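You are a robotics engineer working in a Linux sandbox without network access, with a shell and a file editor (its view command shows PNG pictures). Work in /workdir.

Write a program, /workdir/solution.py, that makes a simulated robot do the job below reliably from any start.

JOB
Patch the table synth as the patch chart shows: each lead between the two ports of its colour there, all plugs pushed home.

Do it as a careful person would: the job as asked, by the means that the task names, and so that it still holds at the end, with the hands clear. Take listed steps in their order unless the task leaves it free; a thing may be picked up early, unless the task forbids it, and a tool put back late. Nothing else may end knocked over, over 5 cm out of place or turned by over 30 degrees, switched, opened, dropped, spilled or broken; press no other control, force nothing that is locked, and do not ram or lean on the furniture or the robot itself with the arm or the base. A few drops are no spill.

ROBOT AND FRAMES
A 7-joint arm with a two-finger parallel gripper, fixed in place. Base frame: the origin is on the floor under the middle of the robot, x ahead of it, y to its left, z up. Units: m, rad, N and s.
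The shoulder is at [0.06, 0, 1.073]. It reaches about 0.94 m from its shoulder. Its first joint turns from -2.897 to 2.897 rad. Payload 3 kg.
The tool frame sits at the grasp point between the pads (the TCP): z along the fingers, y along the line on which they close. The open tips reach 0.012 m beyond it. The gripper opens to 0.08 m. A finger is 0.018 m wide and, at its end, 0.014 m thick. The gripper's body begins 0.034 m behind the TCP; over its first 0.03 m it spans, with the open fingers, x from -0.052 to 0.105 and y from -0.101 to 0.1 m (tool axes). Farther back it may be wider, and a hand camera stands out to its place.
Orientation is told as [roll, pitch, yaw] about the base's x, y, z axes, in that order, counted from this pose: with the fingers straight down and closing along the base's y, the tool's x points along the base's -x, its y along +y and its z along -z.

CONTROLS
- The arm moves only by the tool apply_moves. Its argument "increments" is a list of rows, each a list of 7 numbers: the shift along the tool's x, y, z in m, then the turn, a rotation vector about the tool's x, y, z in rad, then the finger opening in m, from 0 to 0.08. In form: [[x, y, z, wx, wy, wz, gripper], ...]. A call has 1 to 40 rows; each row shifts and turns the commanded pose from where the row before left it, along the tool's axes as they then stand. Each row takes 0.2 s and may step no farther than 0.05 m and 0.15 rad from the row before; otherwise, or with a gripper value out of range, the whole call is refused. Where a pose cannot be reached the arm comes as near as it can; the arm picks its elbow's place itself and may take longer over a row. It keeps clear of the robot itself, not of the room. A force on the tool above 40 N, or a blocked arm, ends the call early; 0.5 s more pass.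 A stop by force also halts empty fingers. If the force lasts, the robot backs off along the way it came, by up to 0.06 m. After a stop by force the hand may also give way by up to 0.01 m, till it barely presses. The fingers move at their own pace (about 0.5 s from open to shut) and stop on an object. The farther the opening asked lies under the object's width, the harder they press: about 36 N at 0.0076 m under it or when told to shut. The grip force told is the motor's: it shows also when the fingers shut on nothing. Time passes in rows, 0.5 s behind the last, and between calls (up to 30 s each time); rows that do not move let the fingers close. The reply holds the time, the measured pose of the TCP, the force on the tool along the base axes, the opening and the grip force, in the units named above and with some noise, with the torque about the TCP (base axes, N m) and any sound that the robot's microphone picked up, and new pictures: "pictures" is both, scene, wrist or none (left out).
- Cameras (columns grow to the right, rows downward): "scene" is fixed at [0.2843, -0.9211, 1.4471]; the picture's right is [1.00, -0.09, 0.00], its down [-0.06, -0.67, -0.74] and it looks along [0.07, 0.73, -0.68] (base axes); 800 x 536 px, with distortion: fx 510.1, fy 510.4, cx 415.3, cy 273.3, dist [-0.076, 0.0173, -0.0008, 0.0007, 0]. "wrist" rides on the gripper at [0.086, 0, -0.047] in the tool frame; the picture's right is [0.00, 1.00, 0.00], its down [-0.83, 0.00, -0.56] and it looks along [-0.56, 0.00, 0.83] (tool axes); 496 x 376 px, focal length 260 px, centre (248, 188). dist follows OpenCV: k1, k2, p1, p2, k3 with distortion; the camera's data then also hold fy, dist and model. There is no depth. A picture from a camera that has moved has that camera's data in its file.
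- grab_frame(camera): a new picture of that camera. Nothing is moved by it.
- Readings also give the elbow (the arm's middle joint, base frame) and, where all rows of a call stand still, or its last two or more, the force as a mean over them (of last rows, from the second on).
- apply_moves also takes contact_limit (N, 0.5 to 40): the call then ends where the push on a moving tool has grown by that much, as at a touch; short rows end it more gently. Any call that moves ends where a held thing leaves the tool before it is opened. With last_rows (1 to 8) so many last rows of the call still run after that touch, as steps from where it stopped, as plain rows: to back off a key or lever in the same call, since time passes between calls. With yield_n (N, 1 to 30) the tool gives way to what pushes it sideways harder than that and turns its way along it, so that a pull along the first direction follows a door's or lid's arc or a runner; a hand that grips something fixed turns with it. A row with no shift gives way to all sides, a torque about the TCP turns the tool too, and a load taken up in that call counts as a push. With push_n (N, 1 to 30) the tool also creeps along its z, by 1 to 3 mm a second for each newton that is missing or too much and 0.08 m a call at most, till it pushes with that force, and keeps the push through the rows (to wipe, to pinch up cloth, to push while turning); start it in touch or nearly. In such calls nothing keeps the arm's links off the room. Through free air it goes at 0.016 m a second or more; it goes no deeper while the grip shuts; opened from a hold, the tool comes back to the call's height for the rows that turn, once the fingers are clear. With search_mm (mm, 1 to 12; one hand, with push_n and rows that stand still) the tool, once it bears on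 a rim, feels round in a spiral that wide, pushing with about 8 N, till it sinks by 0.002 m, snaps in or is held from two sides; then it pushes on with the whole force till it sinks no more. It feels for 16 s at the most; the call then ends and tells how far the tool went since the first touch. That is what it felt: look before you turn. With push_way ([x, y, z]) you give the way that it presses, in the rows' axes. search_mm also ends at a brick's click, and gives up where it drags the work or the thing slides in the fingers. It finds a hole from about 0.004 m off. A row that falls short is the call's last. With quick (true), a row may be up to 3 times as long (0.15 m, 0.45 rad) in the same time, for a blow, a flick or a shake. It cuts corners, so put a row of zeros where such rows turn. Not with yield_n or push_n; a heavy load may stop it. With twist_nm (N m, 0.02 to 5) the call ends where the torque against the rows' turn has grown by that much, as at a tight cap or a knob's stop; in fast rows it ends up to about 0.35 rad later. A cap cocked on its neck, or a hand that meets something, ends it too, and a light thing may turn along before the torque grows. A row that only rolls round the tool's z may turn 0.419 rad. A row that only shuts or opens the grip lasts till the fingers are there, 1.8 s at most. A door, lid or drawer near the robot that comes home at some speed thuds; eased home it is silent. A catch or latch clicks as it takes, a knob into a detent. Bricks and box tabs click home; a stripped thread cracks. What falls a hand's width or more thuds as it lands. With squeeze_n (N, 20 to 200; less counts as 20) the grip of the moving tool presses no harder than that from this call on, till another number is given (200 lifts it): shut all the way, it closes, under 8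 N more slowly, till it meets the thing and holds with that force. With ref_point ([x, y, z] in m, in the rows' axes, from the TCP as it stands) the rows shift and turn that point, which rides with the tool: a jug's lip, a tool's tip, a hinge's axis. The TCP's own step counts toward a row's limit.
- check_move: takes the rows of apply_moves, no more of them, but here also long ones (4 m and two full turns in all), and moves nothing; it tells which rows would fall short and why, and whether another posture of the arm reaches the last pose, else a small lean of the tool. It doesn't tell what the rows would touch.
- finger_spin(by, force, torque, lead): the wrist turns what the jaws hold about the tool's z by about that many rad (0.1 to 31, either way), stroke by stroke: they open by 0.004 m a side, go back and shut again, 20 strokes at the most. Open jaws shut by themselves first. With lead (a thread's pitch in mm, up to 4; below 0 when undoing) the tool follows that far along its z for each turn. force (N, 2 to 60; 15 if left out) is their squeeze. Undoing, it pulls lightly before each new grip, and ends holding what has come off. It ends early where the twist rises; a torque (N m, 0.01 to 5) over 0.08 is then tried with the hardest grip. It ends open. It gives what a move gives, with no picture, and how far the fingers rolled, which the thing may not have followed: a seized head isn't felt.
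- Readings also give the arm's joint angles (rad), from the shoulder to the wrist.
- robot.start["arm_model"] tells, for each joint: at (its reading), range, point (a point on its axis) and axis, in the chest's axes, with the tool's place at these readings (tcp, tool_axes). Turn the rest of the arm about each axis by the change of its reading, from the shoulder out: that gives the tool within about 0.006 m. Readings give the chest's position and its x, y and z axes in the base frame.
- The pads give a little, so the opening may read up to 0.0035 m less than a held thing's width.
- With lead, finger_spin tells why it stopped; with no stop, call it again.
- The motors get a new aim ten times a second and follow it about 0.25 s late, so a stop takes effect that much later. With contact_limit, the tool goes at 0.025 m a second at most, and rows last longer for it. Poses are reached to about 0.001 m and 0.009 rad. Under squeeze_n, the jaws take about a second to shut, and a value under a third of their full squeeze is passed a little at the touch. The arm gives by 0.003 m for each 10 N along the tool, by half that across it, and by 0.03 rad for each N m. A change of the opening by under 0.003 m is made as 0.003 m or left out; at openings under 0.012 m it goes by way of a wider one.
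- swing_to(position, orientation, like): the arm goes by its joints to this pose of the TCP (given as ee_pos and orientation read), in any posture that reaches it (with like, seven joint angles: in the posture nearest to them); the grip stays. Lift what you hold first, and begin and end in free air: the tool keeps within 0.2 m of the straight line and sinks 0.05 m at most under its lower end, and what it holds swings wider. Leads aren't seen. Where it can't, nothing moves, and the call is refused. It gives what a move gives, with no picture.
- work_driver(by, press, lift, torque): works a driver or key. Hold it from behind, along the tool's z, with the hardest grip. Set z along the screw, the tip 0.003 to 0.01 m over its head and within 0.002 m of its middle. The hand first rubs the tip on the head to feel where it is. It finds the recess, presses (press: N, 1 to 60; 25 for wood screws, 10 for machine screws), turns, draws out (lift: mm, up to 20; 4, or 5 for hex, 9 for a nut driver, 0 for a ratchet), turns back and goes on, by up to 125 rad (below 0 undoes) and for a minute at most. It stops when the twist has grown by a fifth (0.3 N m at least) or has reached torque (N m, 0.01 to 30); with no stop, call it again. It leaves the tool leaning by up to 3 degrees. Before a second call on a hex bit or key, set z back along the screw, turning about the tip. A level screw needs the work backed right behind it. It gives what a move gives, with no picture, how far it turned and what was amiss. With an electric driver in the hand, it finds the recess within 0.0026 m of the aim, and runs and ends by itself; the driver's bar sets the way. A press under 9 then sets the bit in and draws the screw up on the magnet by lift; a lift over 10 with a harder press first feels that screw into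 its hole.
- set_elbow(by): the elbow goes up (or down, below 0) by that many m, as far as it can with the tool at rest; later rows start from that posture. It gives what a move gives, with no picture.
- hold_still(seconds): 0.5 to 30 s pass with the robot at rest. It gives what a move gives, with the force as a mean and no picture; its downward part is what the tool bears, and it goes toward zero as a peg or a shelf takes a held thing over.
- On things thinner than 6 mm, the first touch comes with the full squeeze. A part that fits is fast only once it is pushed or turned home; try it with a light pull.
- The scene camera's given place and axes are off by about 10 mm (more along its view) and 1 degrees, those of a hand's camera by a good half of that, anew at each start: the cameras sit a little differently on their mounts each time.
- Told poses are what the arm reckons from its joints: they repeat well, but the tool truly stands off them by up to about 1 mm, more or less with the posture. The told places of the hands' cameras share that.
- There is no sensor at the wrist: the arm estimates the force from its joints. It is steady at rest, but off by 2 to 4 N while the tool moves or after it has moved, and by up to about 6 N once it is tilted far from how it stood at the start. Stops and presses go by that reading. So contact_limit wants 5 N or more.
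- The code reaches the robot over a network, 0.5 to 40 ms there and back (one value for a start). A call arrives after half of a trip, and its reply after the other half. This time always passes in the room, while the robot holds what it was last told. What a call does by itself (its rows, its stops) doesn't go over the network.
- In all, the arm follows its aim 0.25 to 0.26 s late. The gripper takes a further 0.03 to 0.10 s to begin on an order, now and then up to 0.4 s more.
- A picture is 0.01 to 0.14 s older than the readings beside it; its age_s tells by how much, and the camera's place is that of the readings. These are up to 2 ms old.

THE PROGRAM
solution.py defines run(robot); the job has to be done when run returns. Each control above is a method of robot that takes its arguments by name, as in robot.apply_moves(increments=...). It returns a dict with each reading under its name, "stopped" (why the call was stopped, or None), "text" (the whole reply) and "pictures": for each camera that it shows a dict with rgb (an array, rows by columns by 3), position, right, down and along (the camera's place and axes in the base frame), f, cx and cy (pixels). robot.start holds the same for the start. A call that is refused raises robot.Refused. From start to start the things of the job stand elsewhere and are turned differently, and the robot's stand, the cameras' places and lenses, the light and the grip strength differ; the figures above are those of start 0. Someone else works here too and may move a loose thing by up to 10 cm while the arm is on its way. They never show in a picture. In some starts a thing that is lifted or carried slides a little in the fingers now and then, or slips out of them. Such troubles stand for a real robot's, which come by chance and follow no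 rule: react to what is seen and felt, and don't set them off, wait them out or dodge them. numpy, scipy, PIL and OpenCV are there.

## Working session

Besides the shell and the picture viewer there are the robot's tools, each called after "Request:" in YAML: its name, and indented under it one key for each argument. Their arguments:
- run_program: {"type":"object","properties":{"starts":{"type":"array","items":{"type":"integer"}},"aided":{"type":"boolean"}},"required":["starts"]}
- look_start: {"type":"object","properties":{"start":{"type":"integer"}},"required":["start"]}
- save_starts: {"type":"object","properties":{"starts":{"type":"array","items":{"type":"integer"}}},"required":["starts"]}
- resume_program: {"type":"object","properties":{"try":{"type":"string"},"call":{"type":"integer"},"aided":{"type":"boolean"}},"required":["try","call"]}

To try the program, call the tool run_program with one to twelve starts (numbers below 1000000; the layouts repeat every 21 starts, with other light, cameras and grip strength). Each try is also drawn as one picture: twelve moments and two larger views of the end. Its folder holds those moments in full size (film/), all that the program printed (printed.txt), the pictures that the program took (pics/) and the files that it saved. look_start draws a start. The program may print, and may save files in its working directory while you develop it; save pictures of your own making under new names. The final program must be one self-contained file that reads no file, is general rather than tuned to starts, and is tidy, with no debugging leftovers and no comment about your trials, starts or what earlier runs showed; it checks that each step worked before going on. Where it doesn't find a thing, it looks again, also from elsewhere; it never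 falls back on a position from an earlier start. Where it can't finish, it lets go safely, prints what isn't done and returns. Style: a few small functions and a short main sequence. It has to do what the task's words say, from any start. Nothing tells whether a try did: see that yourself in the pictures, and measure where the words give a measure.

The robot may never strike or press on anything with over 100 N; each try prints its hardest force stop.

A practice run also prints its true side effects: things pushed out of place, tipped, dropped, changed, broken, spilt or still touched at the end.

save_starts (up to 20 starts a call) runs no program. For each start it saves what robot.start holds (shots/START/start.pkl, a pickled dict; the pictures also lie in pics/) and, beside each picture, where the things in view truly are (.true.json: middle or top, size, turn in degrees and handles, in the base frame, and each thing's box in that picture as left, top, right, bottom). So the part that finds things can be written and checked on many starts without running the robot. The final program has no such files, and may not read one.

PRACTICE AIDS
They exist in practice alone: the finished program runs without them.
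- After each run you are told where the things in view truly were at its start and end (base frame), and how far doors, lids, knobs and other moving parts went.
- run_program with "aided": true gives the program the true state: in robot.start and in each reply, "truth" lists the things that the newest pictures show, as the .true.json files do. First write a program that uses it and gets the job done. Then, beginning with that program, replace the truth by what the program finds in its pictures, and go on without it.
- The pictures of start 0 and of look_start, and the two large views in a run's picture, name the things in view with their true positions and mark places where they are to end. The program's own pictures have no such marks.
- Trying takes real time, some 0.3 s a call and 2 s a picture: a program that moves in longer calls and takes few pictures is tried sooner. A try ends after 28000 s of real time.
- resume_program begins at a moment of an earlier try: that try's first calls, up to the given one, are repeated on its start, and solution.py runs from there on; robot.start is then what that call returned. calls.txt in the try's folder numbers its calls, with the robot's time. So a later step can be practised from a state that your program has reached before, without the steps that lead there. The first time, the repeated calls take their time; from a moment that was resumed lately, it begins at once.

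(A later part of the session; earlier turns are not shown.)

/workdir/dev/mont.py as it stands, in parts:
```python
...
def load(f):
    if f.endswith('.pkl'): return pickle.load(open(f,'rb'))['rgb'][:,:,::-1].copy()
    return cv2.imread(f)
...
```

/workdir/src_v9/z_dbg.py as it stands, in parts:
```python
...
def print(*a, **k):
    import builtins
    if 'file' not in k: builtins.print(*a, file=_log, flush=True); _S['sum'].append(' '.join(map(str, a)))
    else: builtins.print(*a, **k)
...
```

Request:
run_program:
  starts: [421,422,424,425,428,429,431,436,437,433,435,426]
  aided: false

```text
start 421: the program ran to its end; ended at 1637 s after 667 calls; force stops 0; side effects: none; picture: runs/037_start421/film.png
truly, at the start (base frame, m): red lead middle [0.524, 0.446, 0.733]; red plug middle [0.513, 0.324, 0.737], turned 20.0 degrees; red plug middle [0.549, 0.325, 0.737], turned 18.0 degrees; yellow lead middle [0.381, -0.28, 0.733]; yellow plug middle [0.376, -0.157, 0.737], turned 166.0 degrees; yellow plug middle [0.412, -0.161, 0.737], turned 43.0 degrees; orange lead middle [0.351, 0.457, 0.733]; orange plug middle [0.354, 0.335, 0.737], turned 179.0 degrees; orange plug middle [0.389, 0.341, 0.737], turned 155.0 degrees; purple lead middle [0.605, -0.281, 0.733]; purple plug middle [0.549, -0.172, 0.737], turned -169.0 degrees; purple plug middle [0.583, -0.16, 0.737], turned 68.0 degrees; blue lead middle [0.591, 0.458, 0.733]; blue plug middle [0.606, 0.336, 0.737], turned 32.0 degrees; blue plug middle [0.641, 0.346, 0.737], turned -177.0 degrees; green lead middle [0.466, 0.442, 0.733]
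truly, at the end (base frame, m): red lead middle [0.498, 0.212, 0.82]; red plug middle [0.538, 0.144, 0.781], turned -86.0 degrees; red plug middle [0.546, 0.191, 0.781], turned 0.0 degrees; yellow lead middle [0.528, 0.185, 0.825]; yellow plug middle [0.53, 0.096, 0.781], turned 120.0 degrees; yellow plug middle [0.49, 0.152, 0.781], turned 65.0 degrees; orange lead middle [0.459, 0.063, 0.808]; orange plug middle [0.443, 0.16, 0.781], turned 110.0 degrees; orange plug middle [0.521, 0.049, 0.781], turned 93.0 degrees; purple lead middle [0.526, 0.097, 0.813]; purple plug middle [0.499, 0.199, 0.781], turned -51.0 degrees; purple plug middle [0.466, 0.01, 0.781], turned -83.0 degrees; blue lead middle [0.474, 0.007, 0.812]; blue plug middle [0.482, 0.105, 0.781], turned 49.0 degrees; blue plug middle [0.513, 0.002, 0.781], turned 102.0 degrees; green lead middle [0.456, -0.03, 0.807]
All plugs are home.

start 422: the program ran to its end; ended at 1644 s after 675 calls; force stops 1, the hardest at 40 N; side effects: none; picture: runs/037_start422/film.png
truly, at the start (base frame, m): red lead middle [0.514, 0.464, 0.733]; red plug middle [0.512, 0.341, 0.737], turned 24.0 degrees; red plug middle [0.547, 0.346, 0.737], turned 22.0 degrees; yellow lead middle [0.356, -0.33, 0.733]; yellow plug middle [0.36, -0.207, 0.737], turned 162.0 degrees; yellow plug middle [0.395, -0.214, 0.737], turned 38.0 degrees; orange lead middle [0.372, 0.421, 0.733]; orange plug middle [0.365, 0.299, 0.737], turned 175.0 degrees; orange plug middle [0.401, 0.302, 0.737], turned 151.0 degrees; purple lead middle [0.539, -0.27, 0.733]; purple plug middle [0.589, -0.158, 0.737], turned 140.0 degrees; purple plug middle [0.619, -0.177, 0.737], turned 17.0 degrees; blue lead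 middle [0.619, 0.475, 0.733]; blue plug middle [0.593, 0.355, 0.737], turned 13.0 degrees; blue plug middle [0.629, 0.353, 0.737], turned 163.0 degrees; green lead middle [0.462, 0.435, 0.733]
truly, at the end (base frame, m): red lead middle [0.549, 0.209, 0.813]; red plug middle [0.523, 0.188, 0.781], turned -144.0 degrees; red plug middle [0.518, 0.14, 0.781], turned -100.0 degrees; yellow lead middle [0.518, 0.177, 0.849]; yellow plug middle [0.513, 0.093, 0.781], turned 124.0 degrees; yellow plug middle [0.47, 0.145, 0.781], turned 74.0 degrees; orange lead middle [0.459, 0.055, 0.817]; orange plug middle [0.422, 0.15, 0.781], turned 114.0 degrees; orange plug middle [0.508, 0.045, 0.781], turned 113.0 degrees; purple lead middle [0.483, 0.071, 0.817]; purple plug middle [0.475, 0.193, 0.781], turned 76.0 degrees; purple plug middle [0.455, 0.002, 0.781], turned -69.0 degrees; blue lead middle [0.525, 0.023, 0.808]; blue plug middle [0.465, 0.098, 0.781], turned 72.0 degrees; blue plug middle [0.503, -0.003, 0.781], turned 96.0 degrees; green lead middle [0.45, -0.042, 0.806]
All plugs are home.

start 424: the program ran to its end; ended at 1769 s after 732 calls; force stops 1, the hardest at 40 N; side effects: none; picture: runs/037_start424/film.png
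truly, at the start (base frame, m): red lead middle [0.242, 0.526, 0.733]; red plug middle [0.311, 0.424, 0.737], turned 58.0 degrees; red plug middle [0.337, 0.449, 0.737], turned 57.0 degrees; yellow lead middle [0.669, -0.143, 0.733]; yellow plug middle [0.579, -0.059, 0.737], turned -149.0 degrees; yellow plug middle [0.607, -0.037, 0.737], turned 88.0 degrees; orange lead middle [0.104, 0.371, 0.733]; orange plug middle [0.202, 0.298, 0.737], turned -125.0 degrees; orange plug middle [0.219, 0.329, 0.737], turned -131.0 degrees; purple lead middle [0.832, 0.016, 0.733]; purple plug middle [0.733, 0.09, 0.737], turned -143.0 degrees; purple plug middle [0.759, 0.115, 0.737], turned 94.0 degrees; blue lead middle [0.357, 0.637, 0.733]; blue plug middle [0.371, 0.515, 0.737], turned 31.0 degrees; blue plug middle [0.405, 0.524, 0.737], turned -178.0 degrees; green lead middle [0.201, 0.472, 0.733]
truly, at the end (base frame, m): red lead middle [0.455, 0.392, 0.808]; red plug middle [0.441, 0.357, 0.781], turned -100.0 degrees; red plug middle [0.468, 0.317, 0.781], turned -48.0 degrees; yellow lead middle [0.434, 0.342, 0.832]; yellow plug middle [0.495, 0.277, 0.781], turned 173.0 degrees; yellow plug middle [0.429, 0.29, 0.781], turned 124.0 degrees; orange lead middle [0.477, 0.287, 0.807]; orange plug middle [0.522, 0.238, 0.781], turned -153.0 degrees; orange plug middle [0.389, 0.263, 0.781], turned -69.0 degrees; purple lead middle [0.467, 0.233, 0.817]; purple plug middle [0.509, 0.171, 0.781], turned -32.0 degrees; purple plug middle [0.402, 0.33, 0.781], turned -84.0 degrees; blue lead middle [0.499, 0.174, 0.806]; blue plug middle [0.456, 0.25, 0.781], turned 102.0 degrees; blue plug middle [0.549, 0.198, 0.781], turned 134.0 degrees; green lead middle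 [0.531, 0.132, 0.805]
All plugs are home.

start 425: the program ran to its end; ended at 2713 s after 1133 calls; force stops 1, the hardest at 83 N; side effects: none; picture: runs/037_start425/film.png
truly, at the start (base frame, m): red lead middle [0.052, 0.727, 0.734]; red plug middle [0.111, 0.62, 0.737], turned 162.0 degrees; red plug middle [0.135, 0.639, 0.737], turned -86.0 degrees; yellow lead middle [0.483, 0.042, 0.733]; yellow plug middle [0.386, 0.118, 0.737], turned -145.0 degrees; yellow plug middle [0.413, 0.143, 0.737], turned 92.0 degrees; orange lead middle [-0.035, 0.592, 0.734]; orange plug middle [0.019, 0.481, 0.737], turned 35.0 degrees; orange plug middle [0.048, 0.502, 0.737], turned 36.0 degrees; purple lead middle [0.62, 0.193, 0.734]; purple plug middle [0.54, 0.29, 0.737], turned -145.0 degrees; purple plug middle [0.57, 0.302, 0.737], turned -147.0 degrees; blue lead middle [0.087, 0.734, 0.734]; blue plug middle [0.191, 0.667, 0.737], turned -117.0 degrees; blue plug middle [0.204, 0.7, 0.737], turned -114.0 degrees; green lead middle [-0.025, 0.634, 0.734]
truly, at the end (base frame, m): red lead middle [0.277, 0.533, 0.802]; red plug middle [0.285, 0.465, 0.781], turned 132.0 degrees; red plug middle [0.247, 0.495, 0.781], turned 6.0 degrees; yellow lead middle [0.259, 0.388, 0.85]; yellow plug middle [0.255, 0.428, 0.781], turned 112.0 degrees; yellow plug middle [0.322, 0.435, 0.781], turned -31.0 degrees; orange lead middle [0.339, 0.36, 0.815]; orange plug middle [0.36, 0.405, 0.781], turned 167.0 degrees; orange plug middle [0.225, 0.39, 0.781], turned 174.0 degrees; purple lead middle [0.325, 0.416, 0.809]; purple plug middle [0.217, 0.458, 0.781], turned 14.0 degrees; purple plug middle [0.368, 0.338, 0.781], turned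 -30.0 degrees; blue lead middle [0.37, 0.335, 0.805]; blue plug middle [0.397, 0.376, 0.781], turned 133.0 degrees; blue plug middle [0.293, 0.398, 0.781], turned 159.0 degrees; green lead middle [0.391, 0.304, 0.807]
red: a plug is no longer where it was
green: there is no room for the fingers
yellow: a plug does not stand in the fingers
yellow: something lies in the fingers' way
yellow: no plug lies free
yellow: no plug lies free
All plugs are home.

start 428: the program ran to its end; ended at 1662 s after 683 calls; force stops 1, the hardest at 40 N; side effects: none; picture: runs/037_start428/film.png
truly, at the start (base frame, m): red lead middle [0.544, 0.407, 0.733]; red plug middle [0.52, 0.287, 0.737], turned 13.0 degrees; red plug middle [0.556, 0.285, 0.737], turned 11.0 degrees; yellow lead middle [0.351, -0.331, 0.733]; yellow plug middle [0.374, -0.21, 0.737], turned 153.0 degrees; yellow plug middle [0.408, -0.222, 0.737], turned 30.0 degrees; orange lead middle [0.397, 0.4, 0.733]; orange plug middle [0.368, 0.281, 0.737], turned 164.0 degrees; orange plug middle [0.404, 0.277, 0.737], turned 140.0 degrees; purple lead middle [0.641, -0.298, 0.733]; purple plug middle [0.602, -0.182, 0.737], turned -178.0 degrees; purple plug middle [0.637, -0.175, 0.737], turned 59.0 degrees; blue lead middle [0.603, 0.433, 0.733]; blue plug middle [0.598, 0.31, 0.737], turned 22.0 degrees; blue plug middle [0.633, 0.314, 0.737], turned 172.0 degrees; green lead middle [0.471, 0.416, 0.733]
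truly, at the end (base frame, m): red lead middle [0.479, 0.189, 0.81]; red plug middle [0.518, 0.119, 0.781], turned -91.0 degrees; red plug middle [0.518, 0.167, 0.781], turned -48.0 degrees; yellow lead middle [0.505, 0.158, 0.836]; yellow plug middle [0.517, 0.071, 0.781], turned 154.0 degrees; yellow plug middle [0.47, 0.119, 0.781], turned 89.0 degrees; orange lead middle [0.445, 0.035, 0.809]; orange plug middle [0.422, 0.12, 0.781], turned 106.0 degrees; orange plug middle [0.516, 0.023, 0.781], turned 110.0 degrees; purple lead middle [0.511, 0.062, 0.823]; purple plug middle [0.467, -0.024, 0.781], turned -88.0 degrees; purple plug middle [0.47, 0.168, 0.781], turned -105.0 degrees; blue lead middle [0.48, -0.034, 0.82]; blue plug middle [0.515, -0.025, 0.782], turned 98.0 degrees; blue plug middle [0.469, 0.072, 0.781], turned 150.0 degrees; green lead middle [0.455, -0.067, 0.809]
All plugs are home.

start 429: the program ran to its end; ended at 2045 s after 805 calls; force stops 0; side effects: none; picture: runs/037_start429/film.png
truly, at the start (base frame, m): red lead middle [0.589, 0.48, 0.733]; red plug middle [0.569, 0.359, 0.737], turned 15.0 degrees; red plug middle [0.605, 0.358, 0.737], turned 13.0 degrees; yellow lead middle [0.385, -0.255, 0.733]; yellow plug middle [0.409, -0.134, 0.737], turned -1.0 degrees; yellow plug middle [0.443, -0.146, 0.737], turned -8.0 degrees; orange lead middle [0.422, 0.48, 0.733]; orange plug middle [0.418, 0.358, 0.737], turned 176.0 degrees; orange plug middle [0.454, 0.362, 0.737], turned 152.0 degrees; purple lead middle [0.635, -0.222, 0.733]; purple plug middle [0.616, -0.101, 0.737], turned 173.0 degrees; purple plug middle [0.652, -0.101, 0.737], turned 50.0 degrees; blue lead middle [0.666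, 0.503, 0.733]; blue plug middle [0.659, 0.38, 0.737], turned 22.0 degrees; blue plug middle [0.695, 0.383, 0.737], turned 172.0 degrees; green lead middle [0.53, 0.526, 0.733]
truly, at the end (base frame, m): red lead middle [0.637, 0.251, 0.8]; red plug middle [0.597, 0.241, 0.781], turned -143.0 degrees; red plug middle [0.593, 0.193, 0.781], turned -94.0 degrees; yellow lead middle [0.581, 0.232, 0.825]; yellow plug middle [0.589, 0.145, 0.781], turned 147.0 degrees; yellow plug middle [0.545, 0.197, 0.781], turned 98.0 degrees; orange lead middle [0.561, 0.198, 0.81]; orange plug middle [0.585, 0.098, 0.782], turned -121.0 degrees; orange plug middle [0.498, 0.201, 0.781], turned -97.0 degrees; purple lead middle [0.585, 0.149, 0.807]; purple plug middle [0.549, 0.245, 0.781], turned -30.0 degrees; purple plug middle [0.534, 0.053, 0.781], turned -52.0 degrees; blue lead middle [0.607, 0.109, 0.813]; blue plug middle [0.582, 0.05, 0.781], turned 120.0 degrees; blue plug middle [0.541, 0.149, 0.781], turned 160.0 degrees; green lead middle [0.532, 0.011, 0.806]
yellow: the arm falls short of a pose
yellow: the arm falls short of a pose
yellow: the arm falls short of a pose
yellow: the arm falls short of a pose
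yellow: the arm falls short of a pose
yellow: the arm falls short of a pose
yellow: the arm falls short of a pose
yellow: the arm falls short of a pose
yellow: the arm falls short of a pose
yellow: the arm falls short of a pose
yellow: the arm falls short of a pose
yellow: the arm falls short of a pose
the arm falls short of a pose
yellow: the arm falls short of a pose
yellow: the arm falls short of a pose
yellow: the arm falls short of a pose
yellow: the arm falls short of a pose
yellow: the arm falls short of a pose
yellow: the arm falls short of a pose
All plugs are home.

start 431: the program ran to its end; ended at 1701 s after 694 calls; force stops 0; side effects: none; picture: runs/037_start431/film.png
truly, at the start (base frame, m): red lead middle [0.241, 0.514, 0.733]; red plug middle [0.31, 0.412, 0.737], turned 59.0 degrees; red plug middle [0.336, 0.437, 0.737], turned 57.0 degrees; yellow lead middle [0.623, -0.106, 0.733]; yellow plug middle [0.549, -0.008, 0.737], turned -159.0 degrees; yellow plug middle [0.581, 0.009, 0.737], turned 78.0 degrees; orange lead middle [0.133, 0.388, 0.733]; orange plug middle [0.214, 0.295, 0.737], turned -141.0 degrees; orange plug middle [0.237, 0.323, 0.737], turned -165.0 degrees; purple lead middle [0.803, 0.061, 0.733]; purple plug middle [0.701, 0.129, 0.737], turned -140.0 degrees; purple plug middle [0.725, 0.156, 0.737], turned 97.0 degrees; blue lead middle [0.326, 0.603, 0.733]; blue plug middle [0.369, 0.487, 0.737], turned 45.0 degrees; blue plug middle [0.401, 0.505, 0.737], turned -164.0 degrees; green lead middle [0.176, 0.489, 0.733]
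truly, at the end (base frame, m): red lead middle [0.395, 0.34, 0.802]; red plug middle [0.368, 0.305, 0.781], turned -95.0 degrees; red plug middle [0.399, 0.269, 0.781], turned -79.0 degrees; yellow lead middle [0.383, 0.297, 0.82]; yellow plug middle [0.431, 0.233, 0.781], turned -170.0 degrees; yellow plug middle [0.363, 0.238, 0.781], turned 88.0 degrees; orange lead middle [0.416, 0.164, 0.814]; orange plug middle [0.327, 0.206, 0.781], turned 127.0 degrees; orange plug middle [0.462, 0.196, 0.781], turned 145.0 degrees; purple lead middle [0.427, 0.219, 0.809]; purple plug middle [0.457, 0.129, 0.782], turned -25.0 degrees; purple plug middle [0.332, 0.274, 0.781], turned -78.0 degrees; blue lead middle [0.466, 0.225, 0.805]; blue plug middle [0.394, 0.201, 0.781], turned -1.0 degrees; blue plug middle [0.493, 0.16, 0.781], turned 141.0 degrees; green lead middle [0.514, 0.122, 0.828]
All plugs are home.

start 436: the program ran to its end; ended at 1676 s after 700 calls; force stops 0; side effects: none; picture: runs/037_start436/film.png
truly, at the start (base frame, m): red lead middle [0.248, 0.501, 0.733]; red plug middle [0.319, 0.402, 0.737], turned 60.0 degrees; red plug middle [0.345, 0.426, 0.737], turned 58.0 degrees; yellow lead middle [0.695, -0.065, 0.734]; yellow plug middle [0.579, -0.036, 0.737], turned -113.0 degrees; yellow plug middle [0.586, -0.002, 0.737], turned -116.0 degrees; orange lead middle [0.118, 0.438, 0.733]; orange plug middle [0.179, 0.332, 0.737], turned -152.0 degrees; orange plug middle [0.207, 0.354, 0.737], turned -177.0 degrees; purple lead middle [0.816, -0.011, 0.733]; purple plug middle [0.718, 0.064, 0.737], turned -144.0 degrees; purple plug middle [0.744, 0.089, 0.737], turned 93.0 degrees; blue lead middle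 [0.33, 0.566, 0.733]; blue plug middle [0.41, 0.473, 0.737], turned 66.0 degrees; blue plug middle [0.434, 0.5, 0.737], turned -144.0 degrees; green lead middle [0.199, 0.453, 0.733]
truly, at the end (base frame, m): red lead middle [0.326, 0.251, 0.806]; red plug middle [0.404, 0.239, 0.781], turned -46.0 degrees; red plug middle [0.371, 0.274, 0.781], turned 4.0 degrees; yellow lead middle [0.365, 0.257, 0.81]; yellow plug middle [0.437, 0.204, 0.781], turned -164.0 degrees; yellow plug middle [0.369, 0.207, 0.781], turned -91.0 degrees; orange lead middle [0.43, 0.125, 0.82]; orange plug middle [0.334, 0.174, 0.782], turned 138.0 degrees; orange plug middle [0.469, 0.169, 0.781], turned 158.0 degrees; purple lead middle [0.411, 0.141, 0.814]; purple plug middle [0.467, 0.101, 0.781], turned -27.0 degrees; purple plug middle [0.336, 0.242, 0.781], turned -89.0 degrees; blue lead middle [0.472, 0.1, 0.814]; blue plug middle [0.502, 0.134, 0.781], turned 162.0 degrees; blue plug middle [0.401, 0.171, 0.781], turned -167.0 degrees; green lead middle [0.52, 0.087, 0.82]
All plugs are home.

start 437: the program ran to its end; ended at 1660 s after 692 calls; force stops 1, the hardest at 43 N; side effects: none; picture: runs/037_start437/film.png
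truly, at the start (base frame, m): red lead middle [0.467, 0.251, 0.733]; red plug middle [0.457, 0.129, 0.737], turned 20.0 degrees; red plug middle [0.493, 0.131, 0.737], turned 18.0 degrees; yellow lead middle [0.321, -0.483, 0.733]; yellow plug middle [0.303, -0.361, 0.737], turned 172.0 degrees; yellow plug middle [0.339, -0.361, 0.737], turned 49.0 degrees; orange lead middle [0.341, 0.256, 0.734]; orange plug middle [0.299, 0.139, 0.737], turned 118.0 degrees; orange plug middle [0.334, 0.135, 0.737], turned -175.0 degrees; purple lead middle [0.521, -0.5, 0.733]; purple plug middle [0.509, -0.377, 0.737], turned 169.0 degrees; purple plug middle [0.545, -0.379, 0.737], turned 46.0 degrees; blue lead middle [0.537, 0.275, 0.733]; blue plug middle [0.546, 0.152, 0.737], turned 29.0 degrees; blue plug middle [0.581, 0.16, 0.737], turned 179.0 degrees; green lead middle [0.376, 0.226, 0.734]
truly, at the end (base frame, m): red lead middle [0.541, -0.029, 0.794]; red plug middle [0.498, -0.033, 0.781], turned -140.0 degrees; red plug middle [0.495, -0.081, 0.781], turned -85.0 degrees; yellow lead middle [0.482, -0.04, 0.812]; yellow plug middle [0.492, -0.129, 0.781], turned 131.0 degrees; yellow plug middle [0.447, -0.078, 0.781], turned 99.0 degrees; orange lead middle [0.491, -0.1, 0.805]; orange plug middle [0.489, -0.177, 0.781], turned 150.0 degrees; orange plug middle [0.399, -0.075, 0.782], turned -127.0 degrees; purple lead middle [0.48, -0.131, 0.806]; purple plug middle [0.45, -0.03, 0.781], turned -5.0 degrees; purple plug middle [0.438, -0.222, 0.781], turned -72.0 degrees; blue lead middle [0.439, -0.226, 0.808]; blue plug middle [0.444, -0.126, 0.781], turned -52.0 degrees; blue plug middle [0.486, -0.225, 0.781], turned 69.0 degrees; green lead middle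 [0.435, -0.268, 0.806]
All plugs are home.

start 433: the program ran to its end; ended at 1658 s after 680 calls; force stops 2, the hardest at 56 N; side effects: none; picture: runs/037_start433/film.png
truly, at the start (base frame, m): red lead middle [0.476, 0.241, 0.735]; red plug middle [0.467, 0.12, 0.737], turned -178.0 degrees; red plug middle [0.501, 0.119, 0.737], turned -172.0 degrees; yellow lead middle [0.4, -0.49, 0.733]; yellow plug middle [0.322, -0.403, 0.737], turned 69.0 degrees; yellow plug middle [0.348, -0.374, 0.737], turned 45.0 degrees; orange lead middle [0.337, 0.275, 0.733]; orange plug middle [0.311, 0.155, 0.737], turned 165.0 degrees; orange plug middle [0.347, 0.153, 0.737], turned 141.0 degrees; purple lead middle [0.505, -0.516, 0.733]; purple plug middle [0.481, -0.395, 0.737], turned 175.0 degrees; purple plug middle [0.516, -0.393, 0.737], turned 52.0 degrees; blue lead middle [0.521, 0.231, 0.738]; blue plug middle [0.603, 0.139, 0.737], turned 38.0 degrees; blue plug middle [0.626, 0.184, 0.737], turned 71.0 degrees; green lead middle [0.406, 0.233, 0.733]
truly, at the end (base frame, m): red lead middle [0.459, 0.026, 0.806]; red plug middle [0.417, 0.005, 0.781], turned -131.0 degrees; red plug middle [0.425, -0.042, 0.781], turned -94.0 degrees; yellow lead middle [0.411, -0.005, 0.843]; yellow plug middle [0.432, -0.09, 0.781], turned 145.0 degrees; yellow plug middle [0.377, -0.05, 0.781], turned 67.0 degrees; orange lead middle [0.364, -0.139, 0.812]; orange plug middle [0.33, -0.057, 0.781], turned 106.0 degrees; orange plug middle [0.439, -0.137, 0.781], turned 92.0 degrees; purple lead middle [0.4, -0.117, 0.817]; purple plug middle [0.399, -0.192, 0.782], turned -52.0 degrees; purple plug middle [0.37, -0.002, 0.781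], turned -127.0 degrees; blue lead middle [0.45, -0.094, 0.816]; blue plug middle [0.447, -0.185, 0.781], turned 109.0 degrees; blue plug middle [0.385, -0.097, 0.781], turned 75.0 degrees; green lead middle [0.403, -0.236, 0.807]
All plugs are home.

start 435: the program ran to its end; ended at 1659 s after 675 calls; force stops 0; side effects: none; picture: runs/037_start435/film.png
truly, at the start (base frame, m): red lead middle [0.47, 0.236, 0.733]; red plug middle [0.464, 0.113, 0.737], turned 21.0 degrees; red plug middle [0.499, 0.117, 0.737], turned 19.0 degrees; yellow lead middle [0.316, -0.537, 0.733]; yellow plug middle [0.326, -0.415, 0.737], turned 159.0 degrees; yellow plug middle [0.361, -0.423, 0.737], turned 36.0 degrees; orange lead middle [0.31, 0.24, 0.733]; orange plug middle [0.303, 0.118, 0.737], turned 174.0 degrees; orange plug middle [0.339, 0.121, 0.737], turned 150.0 degrees; purple lead middle [0.483, -0.483, 0.734]; purple plug middle [0.518, -0.365, 0.737], turned 155.0 degrees; purple plug middle [0.551, -0.38, 0.737], turned 155.0 degrees; blue lead middle [0.555, 0.233, 0.733]; blue plug middle [0.537, 0.112, 0.737], turned 12.0 degrees; blue plug middle [0.573, 0.112, 0.737], turned 170.0 degrees; green lead middle [0.405, 0.234, 0.733]
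truly, at the end (base frame, m): red lead middle [0.475, 0.01, 0.809]; red plug middle [0.45, -0.008, 0.781], turned -145.0 degrees; red plug middle [0.441, -0.055, 0.782], turned -97.0 degrees; yellow lead middle [0.449, -0.021, 0.822]; yellow plug middle [0.431, -0.102, 0.781], turned 141.0 degrees; yellow plug middle [0.393, -0.046, 0.781], turned 52.0 degrees; orange lead middle [0.428, -0.076, 0.807]; orange plug middle [0.422, -0.15, 0.781], turned 175.0 degrees; orange plug middle [0.346, -0.037, 0.781], turned -130.0 degrees; purple lead middle [0.429, -0.086, 0.817]; purple plug middle [0.366, -0.187, 0.781], turned 171.0 degrees; purple plug middle [0.403, 0.001, 0.781], turned 33.0 degrees; blue lead middle [0.384, -0.104, 0.804]; blue plug middle [0.413, -0.197, 0.781], turned -21.0 degrees; blue plug middle [0.384, -0.093, 0.781], turned -130.0 degrees; green lead middle [0.407, -0.23, 0.819]
All plugs are home.

start 426: the program ran to its end; ended at 1887 s after 771 calls; force stops 0; side effects: none; picture: runs/037_start426/film.png
truly, at the start (base frame, m): red lead middle [0.457, 0.108, 0.735]; red plug middle [0.468, -0.012, 0.737], turned -174.0 degrees; red plug middle [0.499, -0.009, 0.737], turned -167.0 degrees; yellow lead middle [0.318, -0.588, 0.733]; yellow plug middle [0.318, -0.465, 0.737], turned 164.0 degrees; yellow plug middle [0.354, -0.47, 0.737], turned 41.0 degrees; orange lead middle [0.365, 0.181, 0.734]; orange plug middle [0.309, 0.069, 0.737], turned 157.0 degrees; orange plug middle [0.344, 0.065, 0.737], turned 160.0 degrees; purple lead middle [0.456, -0.585, 0.734]; purple plug middle [0.501, -0.471, 0.737], turned 150.0 degrees; purple plug middle [0.533, -0.488, 0.737], turned 151.0 degrees;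 blue lead middle [0.544, 0.152, 0.733]; blue plug middle [0.558, 0.03, 0.737], turned 32.0 degrees; blue plug middle [0.593, 0.04, 0.737], turned -178.0 degrees; green lead middle [0.403, 0.135, 0.735]
truly, at the end (base frame, m): red lead middle [0.471, -0.097, 0.815]; red plug middle [0.483, -0.169, 0.781], turned -112.0 degrees; red plug middle [0.486, -0.121, 0.781], turned -88.0 degrees; yellow lead middle [0.473, -0.125, 0.824]; yellow plug middle [0.481, -0.217, 0.782], turned 111.0 degrees; yellow plug middle [0.436, -0.166, 0.781], turned 81.0 degrees; orange lead middle [0.473, -0.222, 0.809]; orange plug middle [0.388, -0.164, 0.781], turned -131.0 degrees; orange plug middle [0.478, -0.265, 0.781], turned 83.0 degrees; purple lead middle [0.48, -0.204, 0.824]; purple plug middle [0.428, -0.31, 0.781], turned 107.0 degrees; purple plug middle [0.438, -0.119, 0.781], turned 38.0 degrees; blue lead middle [0.416, -0.259, 0.812]; blue plug middle [0.476, -0.313, 0.781], turned 111.0 degrees; blue plug middle [0.433, -0.214, 0.781], turned -102.0 degrees; green lead middle [0.45, -0.349, 0.809]
green: no plug lies free
All plugs are home.
```

```bash
cd /workdir; cmp sol.py solution.py && cp solution.py dev/solution_v9_clean.py; ls runs/037_start429 runs/037_start429/pics | head -30; head -5 runs/037_start429/calls.txt; sed -n 555,720p runs/037_start429/calls.txt | cut -c1-170
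```

```text
runs/037_start429:
calls.txt
film
film.png
pics
printed.txt
solution.py

runs/037_start429/pics:
000_scene.json
000_scene.png
000_wrist.json
000_wrist.png
003_wrist.json
003_wrist.png
006_wrist.json
006_wrist.png
008_wrist.json
008_wrist.png
011_wrist.json
011_wrist.png
013_wrist.json
013_wrist.png
016_wrist.json
016_wrist.png
019_wrist.json
019_wrist.png
021_wrist.json
021_wrist.png
024_wrist.json
1 1.1 s apply_moves
2 3.1 s apply_moves
3 3.1 s grab_frame
4 7.1 s apply_moves
5 7.2 s grab_frame
555 1321.4 s apply_moves
556 1338.0 s apply_moves
557 1341.8 s apply_moves
558 1342.7 s apply_moves
559 1343.6 s apply_moves
560 1344.5 s apply_moves
561 1348.8 s apply_moves
562 1350.6 s apply_moves
563 1352.1 s apply_moves
564 1364.2 s apply_moves
565 1364.3 s grab_frame
566 1366.8 s apply_moves
567 1368.2 s apply_moves
568 1369.7 s apply_moves
569 1369.7 s grab_frame
570 1371.2 s apply_moves
571 1371.2 s grab_frame
572 1374.6 s apply_moves
573 1375.7 s apply_moves
574 1377.8 s apply_moves
575 1379.3 s apply_moves
576 1380.8 s apply_moves
577 1381.7 s apply_moves
578 1383.8 s apply_moves
579 1385.4 s apply_moves
580 1392.7 s apply_moves
581 1400.7 s apply_moves
582 1400.7 s grab_frame
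583 1402.8 s apply_moves
584 1402.8 s grab_frame
585 1406.1 s check_move
586 1408.2 s apply_moves
587 1408.2 s grab_frame
588 1409.3 s apply_moves
589 1409.3 s grab_frame
590 1412.3 s check_move
591 1413.2 s apply_moves
592 1417.0 s apply_moves
593 1419.7 s apply_moves
594 1420.6 s apply_moves
595 1422.5 s apply_moves
596 1424.2 s apply_moves
597 1437.9 s apply_moves
598 1441.6 s apply_moves
599 1442.6 s apply_moves
600 1443.5 s apply_moves
601 1444.4 s apply_moves
602 1448.7 s apply_moves
603 1450.4 s apply_moves
604 1451.9 s apply_moves
605 1470.3 s apply_moves
606 1478.6 s apply_moves
607 1481.4 s apply_moves
608 1486.1 s apply_moves
609 1489.1 s apply_moves
610 1489.1 s grab_frame
611 1491.4 s apply_moves
612 1493.1 s apply_moves
613 1494.6 s apply_moves
614 1494.6 s grab_frame
615 1496.1 s apply_moves
616 1496.2 s grab_frame
617 1499.5 s apply_moves
618 1500.6 s apply_moves
619 1501.5 s apply_moves
620 1502.4 s apply_moves
621 1504.2 s apply_moves
622 1505.7 s apply_moves
623 1507.2 s apply_moves
624 1508.8 s apply_moves
625 1509.7 s apply_moves
626 1511.8 s apply_moves
627 1513.1 s apply_moves
628 1520.8 s apply_moves
629 1522.6 s apply_moves
630 1524.2 s swing_to
631 1531.2 s apply_moves
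632 1531.2 s grab_frame
633 1539.6 s apply_moves
634 1539.6 s grab_frame
635 1542.0 s check_move
636 1547.6 s apply_moves
637 1548.7 s apply_moves
638 1550.4 s apply_moves
639 1555.9 s apply_moves
640 1562.2 s apply_moves
641 1562.9 s apply_moves
642 1563.7 s apply_moves
643 1571.5 s swing_to
644 1574.5 s apply_moves
645 1574.5 s grab_frame
646 1582.9 s apply_moves
647 1582.9 s grab_frame
648 1587.3 s check_move
649 1590.2 s apply_moves
650 1591.3 s apply_moves
651 1592.8 s apply_moves
652 1598.3 s apply_moves
653 1603.9 s apply_moves
654 1604.6 s apply_moves
655 1605.3 s apply_moves
656 1613.2 s swing_to
657 1616.2 s apply_moves
658 1616.2 s grab_frame
659 1624.5 s apply_moves
660 1624.5 s grab_frame
661 1628.4 s check_move
662 1631.3 s apply_moves
663 1632.4 s apply_moves
664 1633.9 s apply_moves
665 1639.4 s apply_moves
666 1645.1 s apply_moves
667 1645.8 s apply_moves
668 1646.5 s apply_moves
669 1654.4 s swing_to
670 1657.4 s apply_moves
671 1657.4 s grab_frame
672 1665.7 s apply_moves
673 1665.8 s grab_frame
674 1668.9 s check_move
675 1672.0 s apply_moves
676 1673.0 s apply_moves
677 1674.8 s apply_moves
678 1680.3 s apply_moves
679 1686.6 s apply_moves
680 1688.1 s apply_moves
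681 1688.8 s apply_moves
682 1696.6 s swing_to
683 1699.6 s apply_moves
684 1699.6 s grab_frame
685 1708.0 s apply_moves
686 1708.0 s grab_frame
687 1710.7 s check_move
688 1713.8 s apply_moves
689 1714.9 s apply_moves
690 1716.6 s apply_moves
691 1722.1 s apply_moves
692 1728.4 s apply_moves
693 1729.8 s apply_moves
694 1730.5 s apply_moves
695 1738.4 s swing_to
696 1741.4 s apply_moves
697 1741.4 s grab_frame
698 1749.7 s apply_moves
699 1749.8 s grab_frame
700 1753.2 s check_move
701 1756.3 s apply_moves
702 1757.3 s apply_moves
703 1759.0 s apply_moves
704 1764.6 s apply_moves
705 1770.8 s apply_moves
706 1772.3 s apply_moves
707 1773.2 s apply_moves
708 1780.2 s apply_moves
709 1784.3 s swing_to
710 1790.2 s apply_moves
711 1790.3 s grab_frame
712 1798.6 s apply_moves
713 1798.6 s grab_frame
714 1802.9 s check_move
715 1805.7 s apply_moves
716 1806.7 s apply_moves
717 1808.5 s apply_moves
718 1814.0 s apply_moves
719 1820.3 s apply_moves
720 1821.8 s apply_moves
```

```bash
cd /workdir && grep -n -i "limit at\|83\b.*N\|passed" runs/037_start425/calls.txt | cut -c1-250 | head; cat runs/037_start425/printed.txt; cat dev/mkres.py
```

```text
red: a plug is no longer where it was
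green: there is no room for the fingers
yellow: a plug does not stand in the fingers
yellow: something lies in the fingers' way
yellow: no plug lies free
yellow: no plug lies free
All plugs are home.
# mkres.py PKL BODYFILE -> dev/xr.py : restores the job's state from a picture's record and runs body(job)
import sys,pickle,numpy as np
p=pickle.load(open(sys.argv[1],'rb')); T=lambda a: 'np.array(%r)'%np.asarray(a).tolist()
open('dev/xr.py','w').write(f'''

def run(robot):
    job = Job(robot)
    job.panel = level({T(p['panel'][0])}, {float(p['panel'][1])!r}); job.chart = Frame({T(p['chart'][0])}, {T(p['chart'][1])})
    job.white = {T(p['white'])}; job.seated = dict.fromkeys({list(p['seated'])!r}, True); job.arm.mount = {T(p['mount'])}
    job.patch = {{'red':[(0,0),(1,0)],'yellow':[(1,1),(2,0)],'orange':[(1,2),(3,0)],'purple':[(0,1),(4,1)],'blue':[(2,1),(4,0)],'green':[(3,1),(5,1)],'white':[(4,2),(5,0)]}}
    job.loose = {{c: [] for c in job.patch}}; job.lanes = np.array([[-0.08, 0.25, 0], [0.17, 0.25, 0], [-0.08, -0.25, 0], [0.17, -0.25, 0]])
    body(job)

'''+open(sys.argv[2]).read())
```

```bash
cd /workdir && cat runs/037_start429/pics/632_wrist.json; echo; python3 - <<'EOF'
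import cv2,numpy as np,glob,json
fs=[f'runs/037_start429/pics/{n}_wrist.png' for n in (632,634,645,647)]+sorted(f for f in glob.glob('runs/037_start429/pics/7*_wrist.png'))[2:10]
ims=[]
for f in fs:
    im=cv2.imread(f); cv2.putText(im,f[-13:-10],(5,20),0,0.7,(255,0,255),2); ims.append(im); print(f, json.load(open(f[:-3]+'json'))['position'])
cv2.imwrite('v/a.png',cv2.resize(np.vstack([np.hstack(ims[i:i+4]) for i in range(0,12,4)]),None,fx=.8,fy=.8))
EOF
sed -n 720,750p runs/037_start429/calls.txt | tr '\n' ';'
```

```text
720 1821.8 s apply_moves;721 1822.5 s apply_moves;722 1830.4 s swing_to;723 1833.3 s apply_moves;724 1833.3 s grab_frame;725 1841.7 s apply_moves;726 1841.7 s grab_frame;727 1845.9 s check_move;728 1848.7 s apply_moves;729 1849.8 s apply_moves;730 1851.5 s apply_moves;731 1857.0 s apply_moves;732 1862.7 s apply_moves;733 1863.4 s apply_moves;734 1864.2 s apply_moves;735 1872.0 s swing_to;736 1875.0 s apply_moves;737 1875.0 s grab_frame;738 1883.3 s apply_moves;739 1883.3 s grab_frame;740 1886.2 s check_move;741 1889.4 s apply_moves;742 1890.4 s apply_moves;743 1892.1 s apply_moves;744 1897.6 s apply_moves;745 1903.9 s apply_moves;746 1905.3 s apply_moves;747 1906.1 s apply_moves;748 1913.9 s swing_to;749 1916.9 s apply_moves;750 1916.9 s grab_frame;cat: runs/037_start429/pics/632_wrist.json: No such file or directory
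[ WARN:0@0.045] global loadsave.cpp:275 findDecoder imread_('runs/037_start429/pics/632_wrist.png'): can't open/read file: check file path/integrity
Traceback (most recent call last):
  File "<stdin>", line 5, in <module>
FileNotFoundError: [Errno 2] No such file or directory: 'runs/037_start429/pics/632_wrist.json'
```

View /workdir/v/a.png

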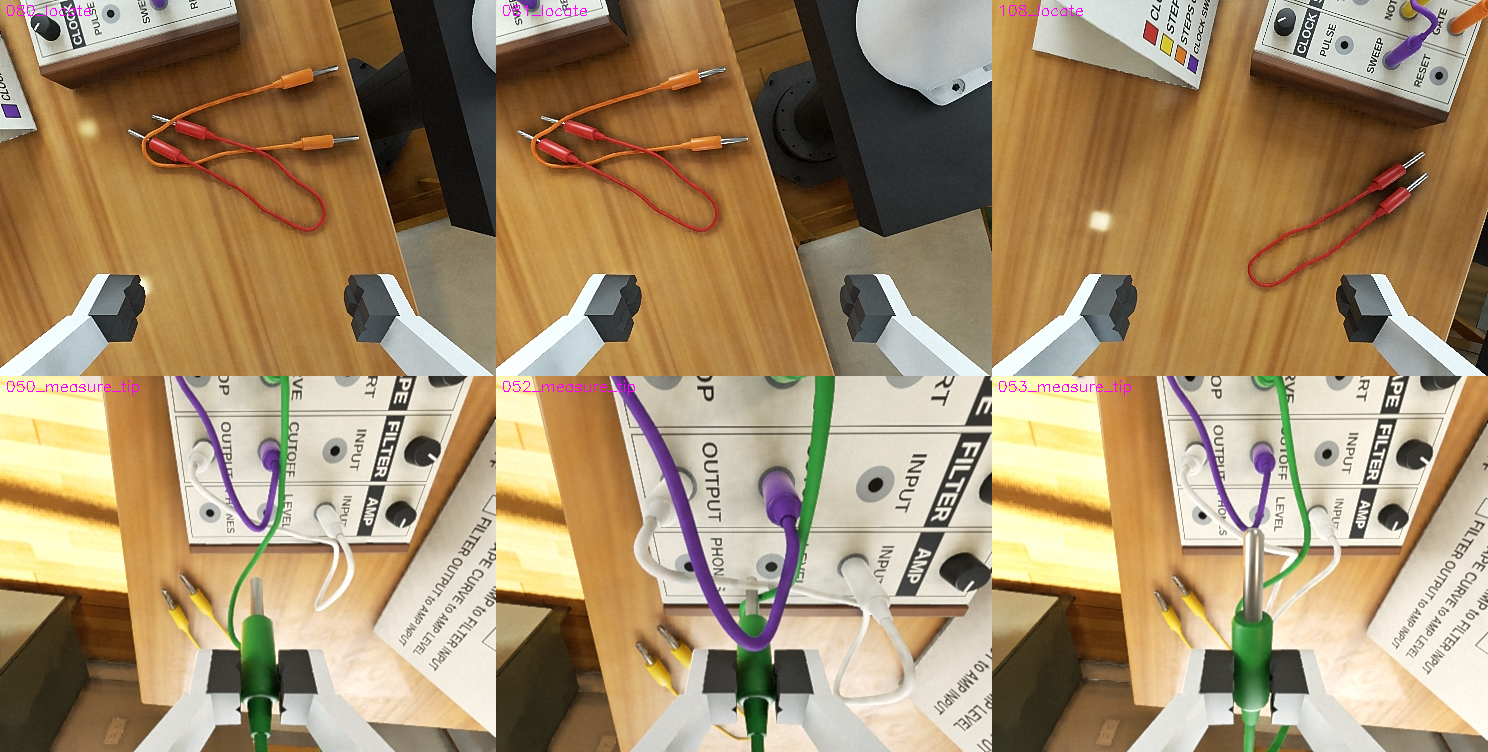

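View /workdir/runs/037_start425/film.png

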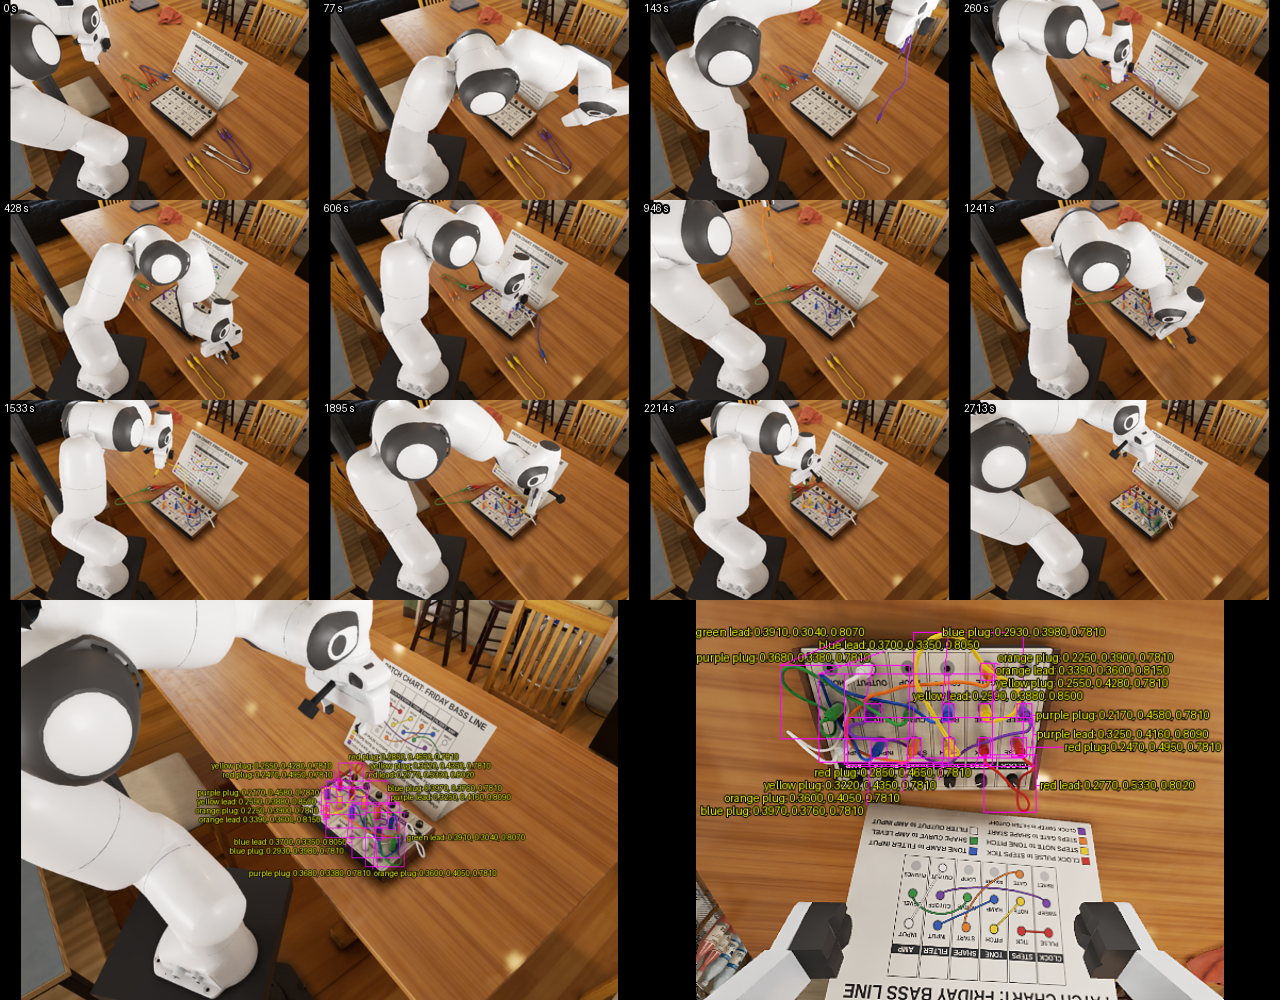

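```bash
cd /workdir && ls runs/037_start425/pics/*.png | wc -l; ls runs/037_start425/pics/*.png | xargs -n1 basename | sed 's/_wrist.png//' | tr '\n' ' '; echo; ls runs/037_start429/pics/*.png | xargs -n1 basename | sed 's/_wrist.png//' | tail -30| tr '\n' ' '; ls runs/037_start425/film; cat > dev/calls.py <<'EOF'
import sys
d,a,b=sys.argv[1],int(sys.argv[2]),int(sys.argv[3]); last=0; out=''
for l in open(d+'/calls.txt'):
    n,t,_,k=l.split()[:4]; n=int(n); t=float(t)
    if a<=n<=b:
        s={'grab_frame':f'[G{n}]','check_move':'C','swing_to':'SW'}.get(k,f'{t-last:.1f}')
        out+=s+' '
        if len(out)>150: print(out, f' (t={t})'); out=''
    last=t
print(out)
EOF
python3 dev/calls.py runs/037_start425 470 960
```

```text
229
000_scene.png 000 004 006 009 011 014 016 019 021 024 026 032 034 038 040 070 075 077 091 093 097 099 1000 1003 1005 1022 1026 1028 1042 1046 1048 1075 1079 1081 1093 1095 1098 1100 1123 1127 1129 1143 1145 1148 1150 1167 1171 1173 1192 1194 120 124 126 141 143 146 148 174 178 181 193 195 198 200 218 222 225 239 241 244 246 272 276 278 297 299 302 304 326 330 332 344 346 349 351 357 359 361 363 365 368 370 372 374 377 379 384 386 389 391 393 395 397 399 401 404 406 433 437 439 452 454 457 459 478 482 484 500 503 506 508 530 534 536 549 551 554 556 572 576 578 593 612 614 616 618 620 622 624 626 628 631 633 643 645 647 649 651 653 655 657 659 661 687 689 691 693 695 697 699 701 703 705 707 710 712 714 716 720 722 724 726 728 730 732 734 736 738 767 769 771 773 775 777 779 781 784 786 788 790 792 794 796 800 802 804 806 808 810 812 814 816 818 848 850 852 854 856 858 861 864 866 869 871 886 890 892 924 928 930 947 949 952 954 979 983 985 998 
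666 670 672 688 690 702 704 715 717 729 731 742 744 755 758 770 772 783 785 797 799 810 812 816 818 841 845 847 862 864 00_0s.png
01_77s.png
02_143s.png
03_260s.png
04_428s.png
05_606s.png
06_946s.png
07_1241s.png
08_1533s.png
09_1895s.png
10_2214s.png
11_2713s.png
1.7 13.5 3.7 0.9 4.3 1.7 1.5 18.4 2.7 2.8 4.7 3.2 [G482] 2.3 1.7 1.5 [G486] 1.6 [G488] 3.6 0.9 0.9 0.9 2.0 1.5 1.6 0.9 2.3 1.5 7.8 7.0 [G501] 1.9 [G503]   (t=1231.6)
C 2.3 [G506] 1.2 [G508] C 1.3 0.9 3.8 2.7 0.9 1.9 1.8 14.4 3.5 4.3 1.8 1.5 14.1 [G523] 2.6 2.6 1.5 [G527] 1.5 [G529] 3.5 1.1 2.6 1.5 1.1 4.7 1.5 6.4 1.5   (t=1324.5)
6.4 0.9 6.4 5.1 [G543] 2.5 2.6 7.6 4.1 4.1 2.3 6.0 2.1 0.9 1.1 1.2 1.1 1.1 1.7 8.5 3.6 3.9 [G561] 3.1 [G563] 1.8 [G565] 4.4 [G567] 2.0 [G569] 14.8 [G571]   (t=1423.8)
2.0 [G573] 5.0 [G575] 1.9 [G577] C 6.9 [G580] 1.2 [G582] C 1.1 3.7 1.8 1.7 8.5 4.0 4.3 [G591] 3.1 [G593] 1.8 [G595] 4.5 [G597] 1.9 [G599] 11.5 [G601] 2.0   (t=1494.2)
[G603] 6.9 [G605] 1.9 [G607] 2.1 [G609] C 8.2 0.9 3.7 3.3 0.9 2.0 7.3 2.6 1.7 1.3 1.8 2.0 0.9 1.3 1.9 1.7 1.7 1.8 8.5 1.9 1.5 0.9 3.8 [G634] 2.9 [G636]   (t=1571.1)
1.7 [G638] 4.5 [G640] 1.9 [G642] 15.5 [G644] 2.0 [G646] 4.0 [G648] 1.9 [G650] 7.8 [G652] 1.9 [G654] 8.5 [G656] 2.0 [G658] 3.6 [G660] 1.9 [G662] 5.4 4.3   (t=1638.3)
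3.7 [G666] 3.0 [G668] 1.7 [G670] 4.4 [G672] 2.0 [G674] 13.9 [G676] 2.0 [G678] 6.9 [G680] 1.9 [G682] 2.0 [G684] C 4.5 0.9 1.0 0.9 3.7 3.3 0.9 1.9 8.6 4.2   (t=1711.6)
6.7 7.3 4.9 5.3 1.9 0.9 1.4 1.7 1.7 1.9 1.8 8.5 1.9 1.5 1.0 5.3 [G712] 3.2 [G714] 1.7 [G716] 4.4 [G718] 1.9 [G720] 12.9 [G722] 1.9 [G724] 5.0 [G726] 2.0   (t=1798.5)
[G728] 6.3 [G730] 1.9 [G732] 7.2 [G734] 2.0 [G736] 4.5 [G738] 2.0 [G740] 5.0 4.3 2.4 [G744] 2.4 [G746] 1.7 [G748] 4.5 [G750] 2.0 [G752] 12.2 [G754] 1.9   (t=1859.0)
[G756] 3.3 [G758] 1.9 [G760] 2.0 [G762] C 8.8 3.7 3.5 0.9 2.0 8.5 2.6 1.2 7.3 7.5 1.1 5.3 4.7 2.0 0.9 1.1 1.3 1.5 1.8 1.7 8.5 2.1 8.3 7.7 1.6 0.9 4.9 [G791]   (t=1969.0)
2.7 [G793] 1.8 [G795] 4.4 [G797] 1.9 [G799] 14.6 [G801] 1.9 [G803] 8.9 1.5 [G806] 2.0 [G808] C 2.3 [G811] 1.1 [G813] C 1.7 3.7 2.9 0.9 1.0 2.3 1.7 14.1   (t=2044.0)
3.8 4.4 1.7 1.5 8.6 [G828] 2.3 1.6 1.5 [G832] 1.5 [G834] 3.3 0.9 1.0 0.9 1.2 1.5 1.0 0.9 0.9 1.4 1.5 0.9 0.9 1.0 1.3 1.5 0.9 0.9 0.9 1.0 1.4 1.5 1.0 0.9   (t=2099.6)
0.9 0.9 1.5 1.5 0.9 5.4 [G865] 2.3 1.8 1.5 [G869] 1.5 [G871] 5.1 1.1 1.7 1.5 1.5 1.6 2.3 1.5 1.5 0.9 2.2 1.3 7.7 2.6 SW 4.9 [G888] 2.0 [G890] C 2.7 [G893]   (t=2166.7)
1.1 [G895] C 1.0 0.9 0.9 3.8 2.5 0.9 0.9 1.9 1.8 14.2 3.7 0.9 1.0 0.9 4.3 1.7 1.5 18.4 7.5 2.7 4.7 3.2 [G919] 2.5 1.5 1.5 [G923] 1.5 [G925] 3.5 0.9 1.0   (t=2262.9)
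1.9 1.6 1.5 1.5 0.9 2.1 1.6 7.7 7.0 [G938] 2.0 [G940] C 2.7 [G943] 1.1 [G945] C 0.9 0.9 3.7 3.0 0.9 1.9 1.8 14.0 3.1 3.7 4.4 1.7 1.5 8.7 
```

```bash
cd /workdir && cat > dev/pm.py <<'EOF'
import cv2,numpy as np,glob,json,sys
d=sys.argv[1]; cols=int(sys.argv[2]); sc=float(sys.argv[3]); ims=[]
for n in sys.argv[4:]:
    f=f'{d}/pics/{n}_wrist.png'
    im=cv2.imread(f); cv2.putText(im,n,(5,20),0,0.7,(255,0,255),2); ims.append(im); j=json.load(open(f[:-3]+'json')); print(n, j['position'], j['along'])
while len(ims)%cols: ims.append(ims[0]*0)
cv2.imwrite('v/a.png',cv2.resize(np.vstack([np.hstack(ims[i:i+cols]) for i in range(0,len(ims),cols)]),None,fx=sc,fy=sc))
EOF
python3 dev/pm.py runs/037_start425 4 0.9 572 576 578 593 614 616 626 631 633 661 738 818; cp v/a.png v/b.png; python3 dev/pm.py runs/037_start429 3 0.9 688 690 702 704 810 812
```

```text
572 [0.1705, 0.464, 0.9807] [0.5432, -0.1509, -0.8259]
576 [0.1713, 0.4647, 0.9108] [0.539, -0.158, -0.8273]
578 [0.1715, 0.4645, 0.8819] [0.538, -0.1511, -0.8293]
593 [0.1722, 0.4649, 0.9812] [0.5375, -0.1552, -0.8289]
614 [0.3297, 0.3415, 1.0285] [0.089, 0.1129, -0.9897]
616 [0.2214, 0.3328, 1.013] [0.2399, 0.3009, -0.9231]
626 [0.1115, 0.5576, 1.0264] [0.0509, 0.0044, -0.9987]
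631 [0.1673, 0.5178, 0.9196] [-0.452, 0.3368, -0.826]
633 [0.1985, 0.5582, 0.8689] [-0.4462, 0.339, -0.8282]
661 [0.2226, 0.5366, 1.0368] [-0.3366, 0.2628, -0.9042]
738 [0.2438, 0.5344, 1.0361] [-0.3424, 0.2646, -0.9016]
818 [0.3293, 0.3293, 1.037] [0.3383, -0.2643, -0.9032]
688 [0.4821, 0.4367, 1.0291] [-0.0375, -0.0273, -0.9989]
690 [0.6159, 0.4364, 1.029] [0.0315, -0.0335, -0.999]
702 [0.4822, 0.436, 1.0296] [-0.0337, -0.0279, -0.9991]
704 [0.6148, 0.437, 1.0283] [0.0297, -0.0327, -0.999]
810 [0.4822, 0.4372, 1.0285] [-0.0344, -0.0327, -0.9989]
812 [0.6154, 0.4357, 1.0298] [0.0294, -0.0249, -0.9993]
```

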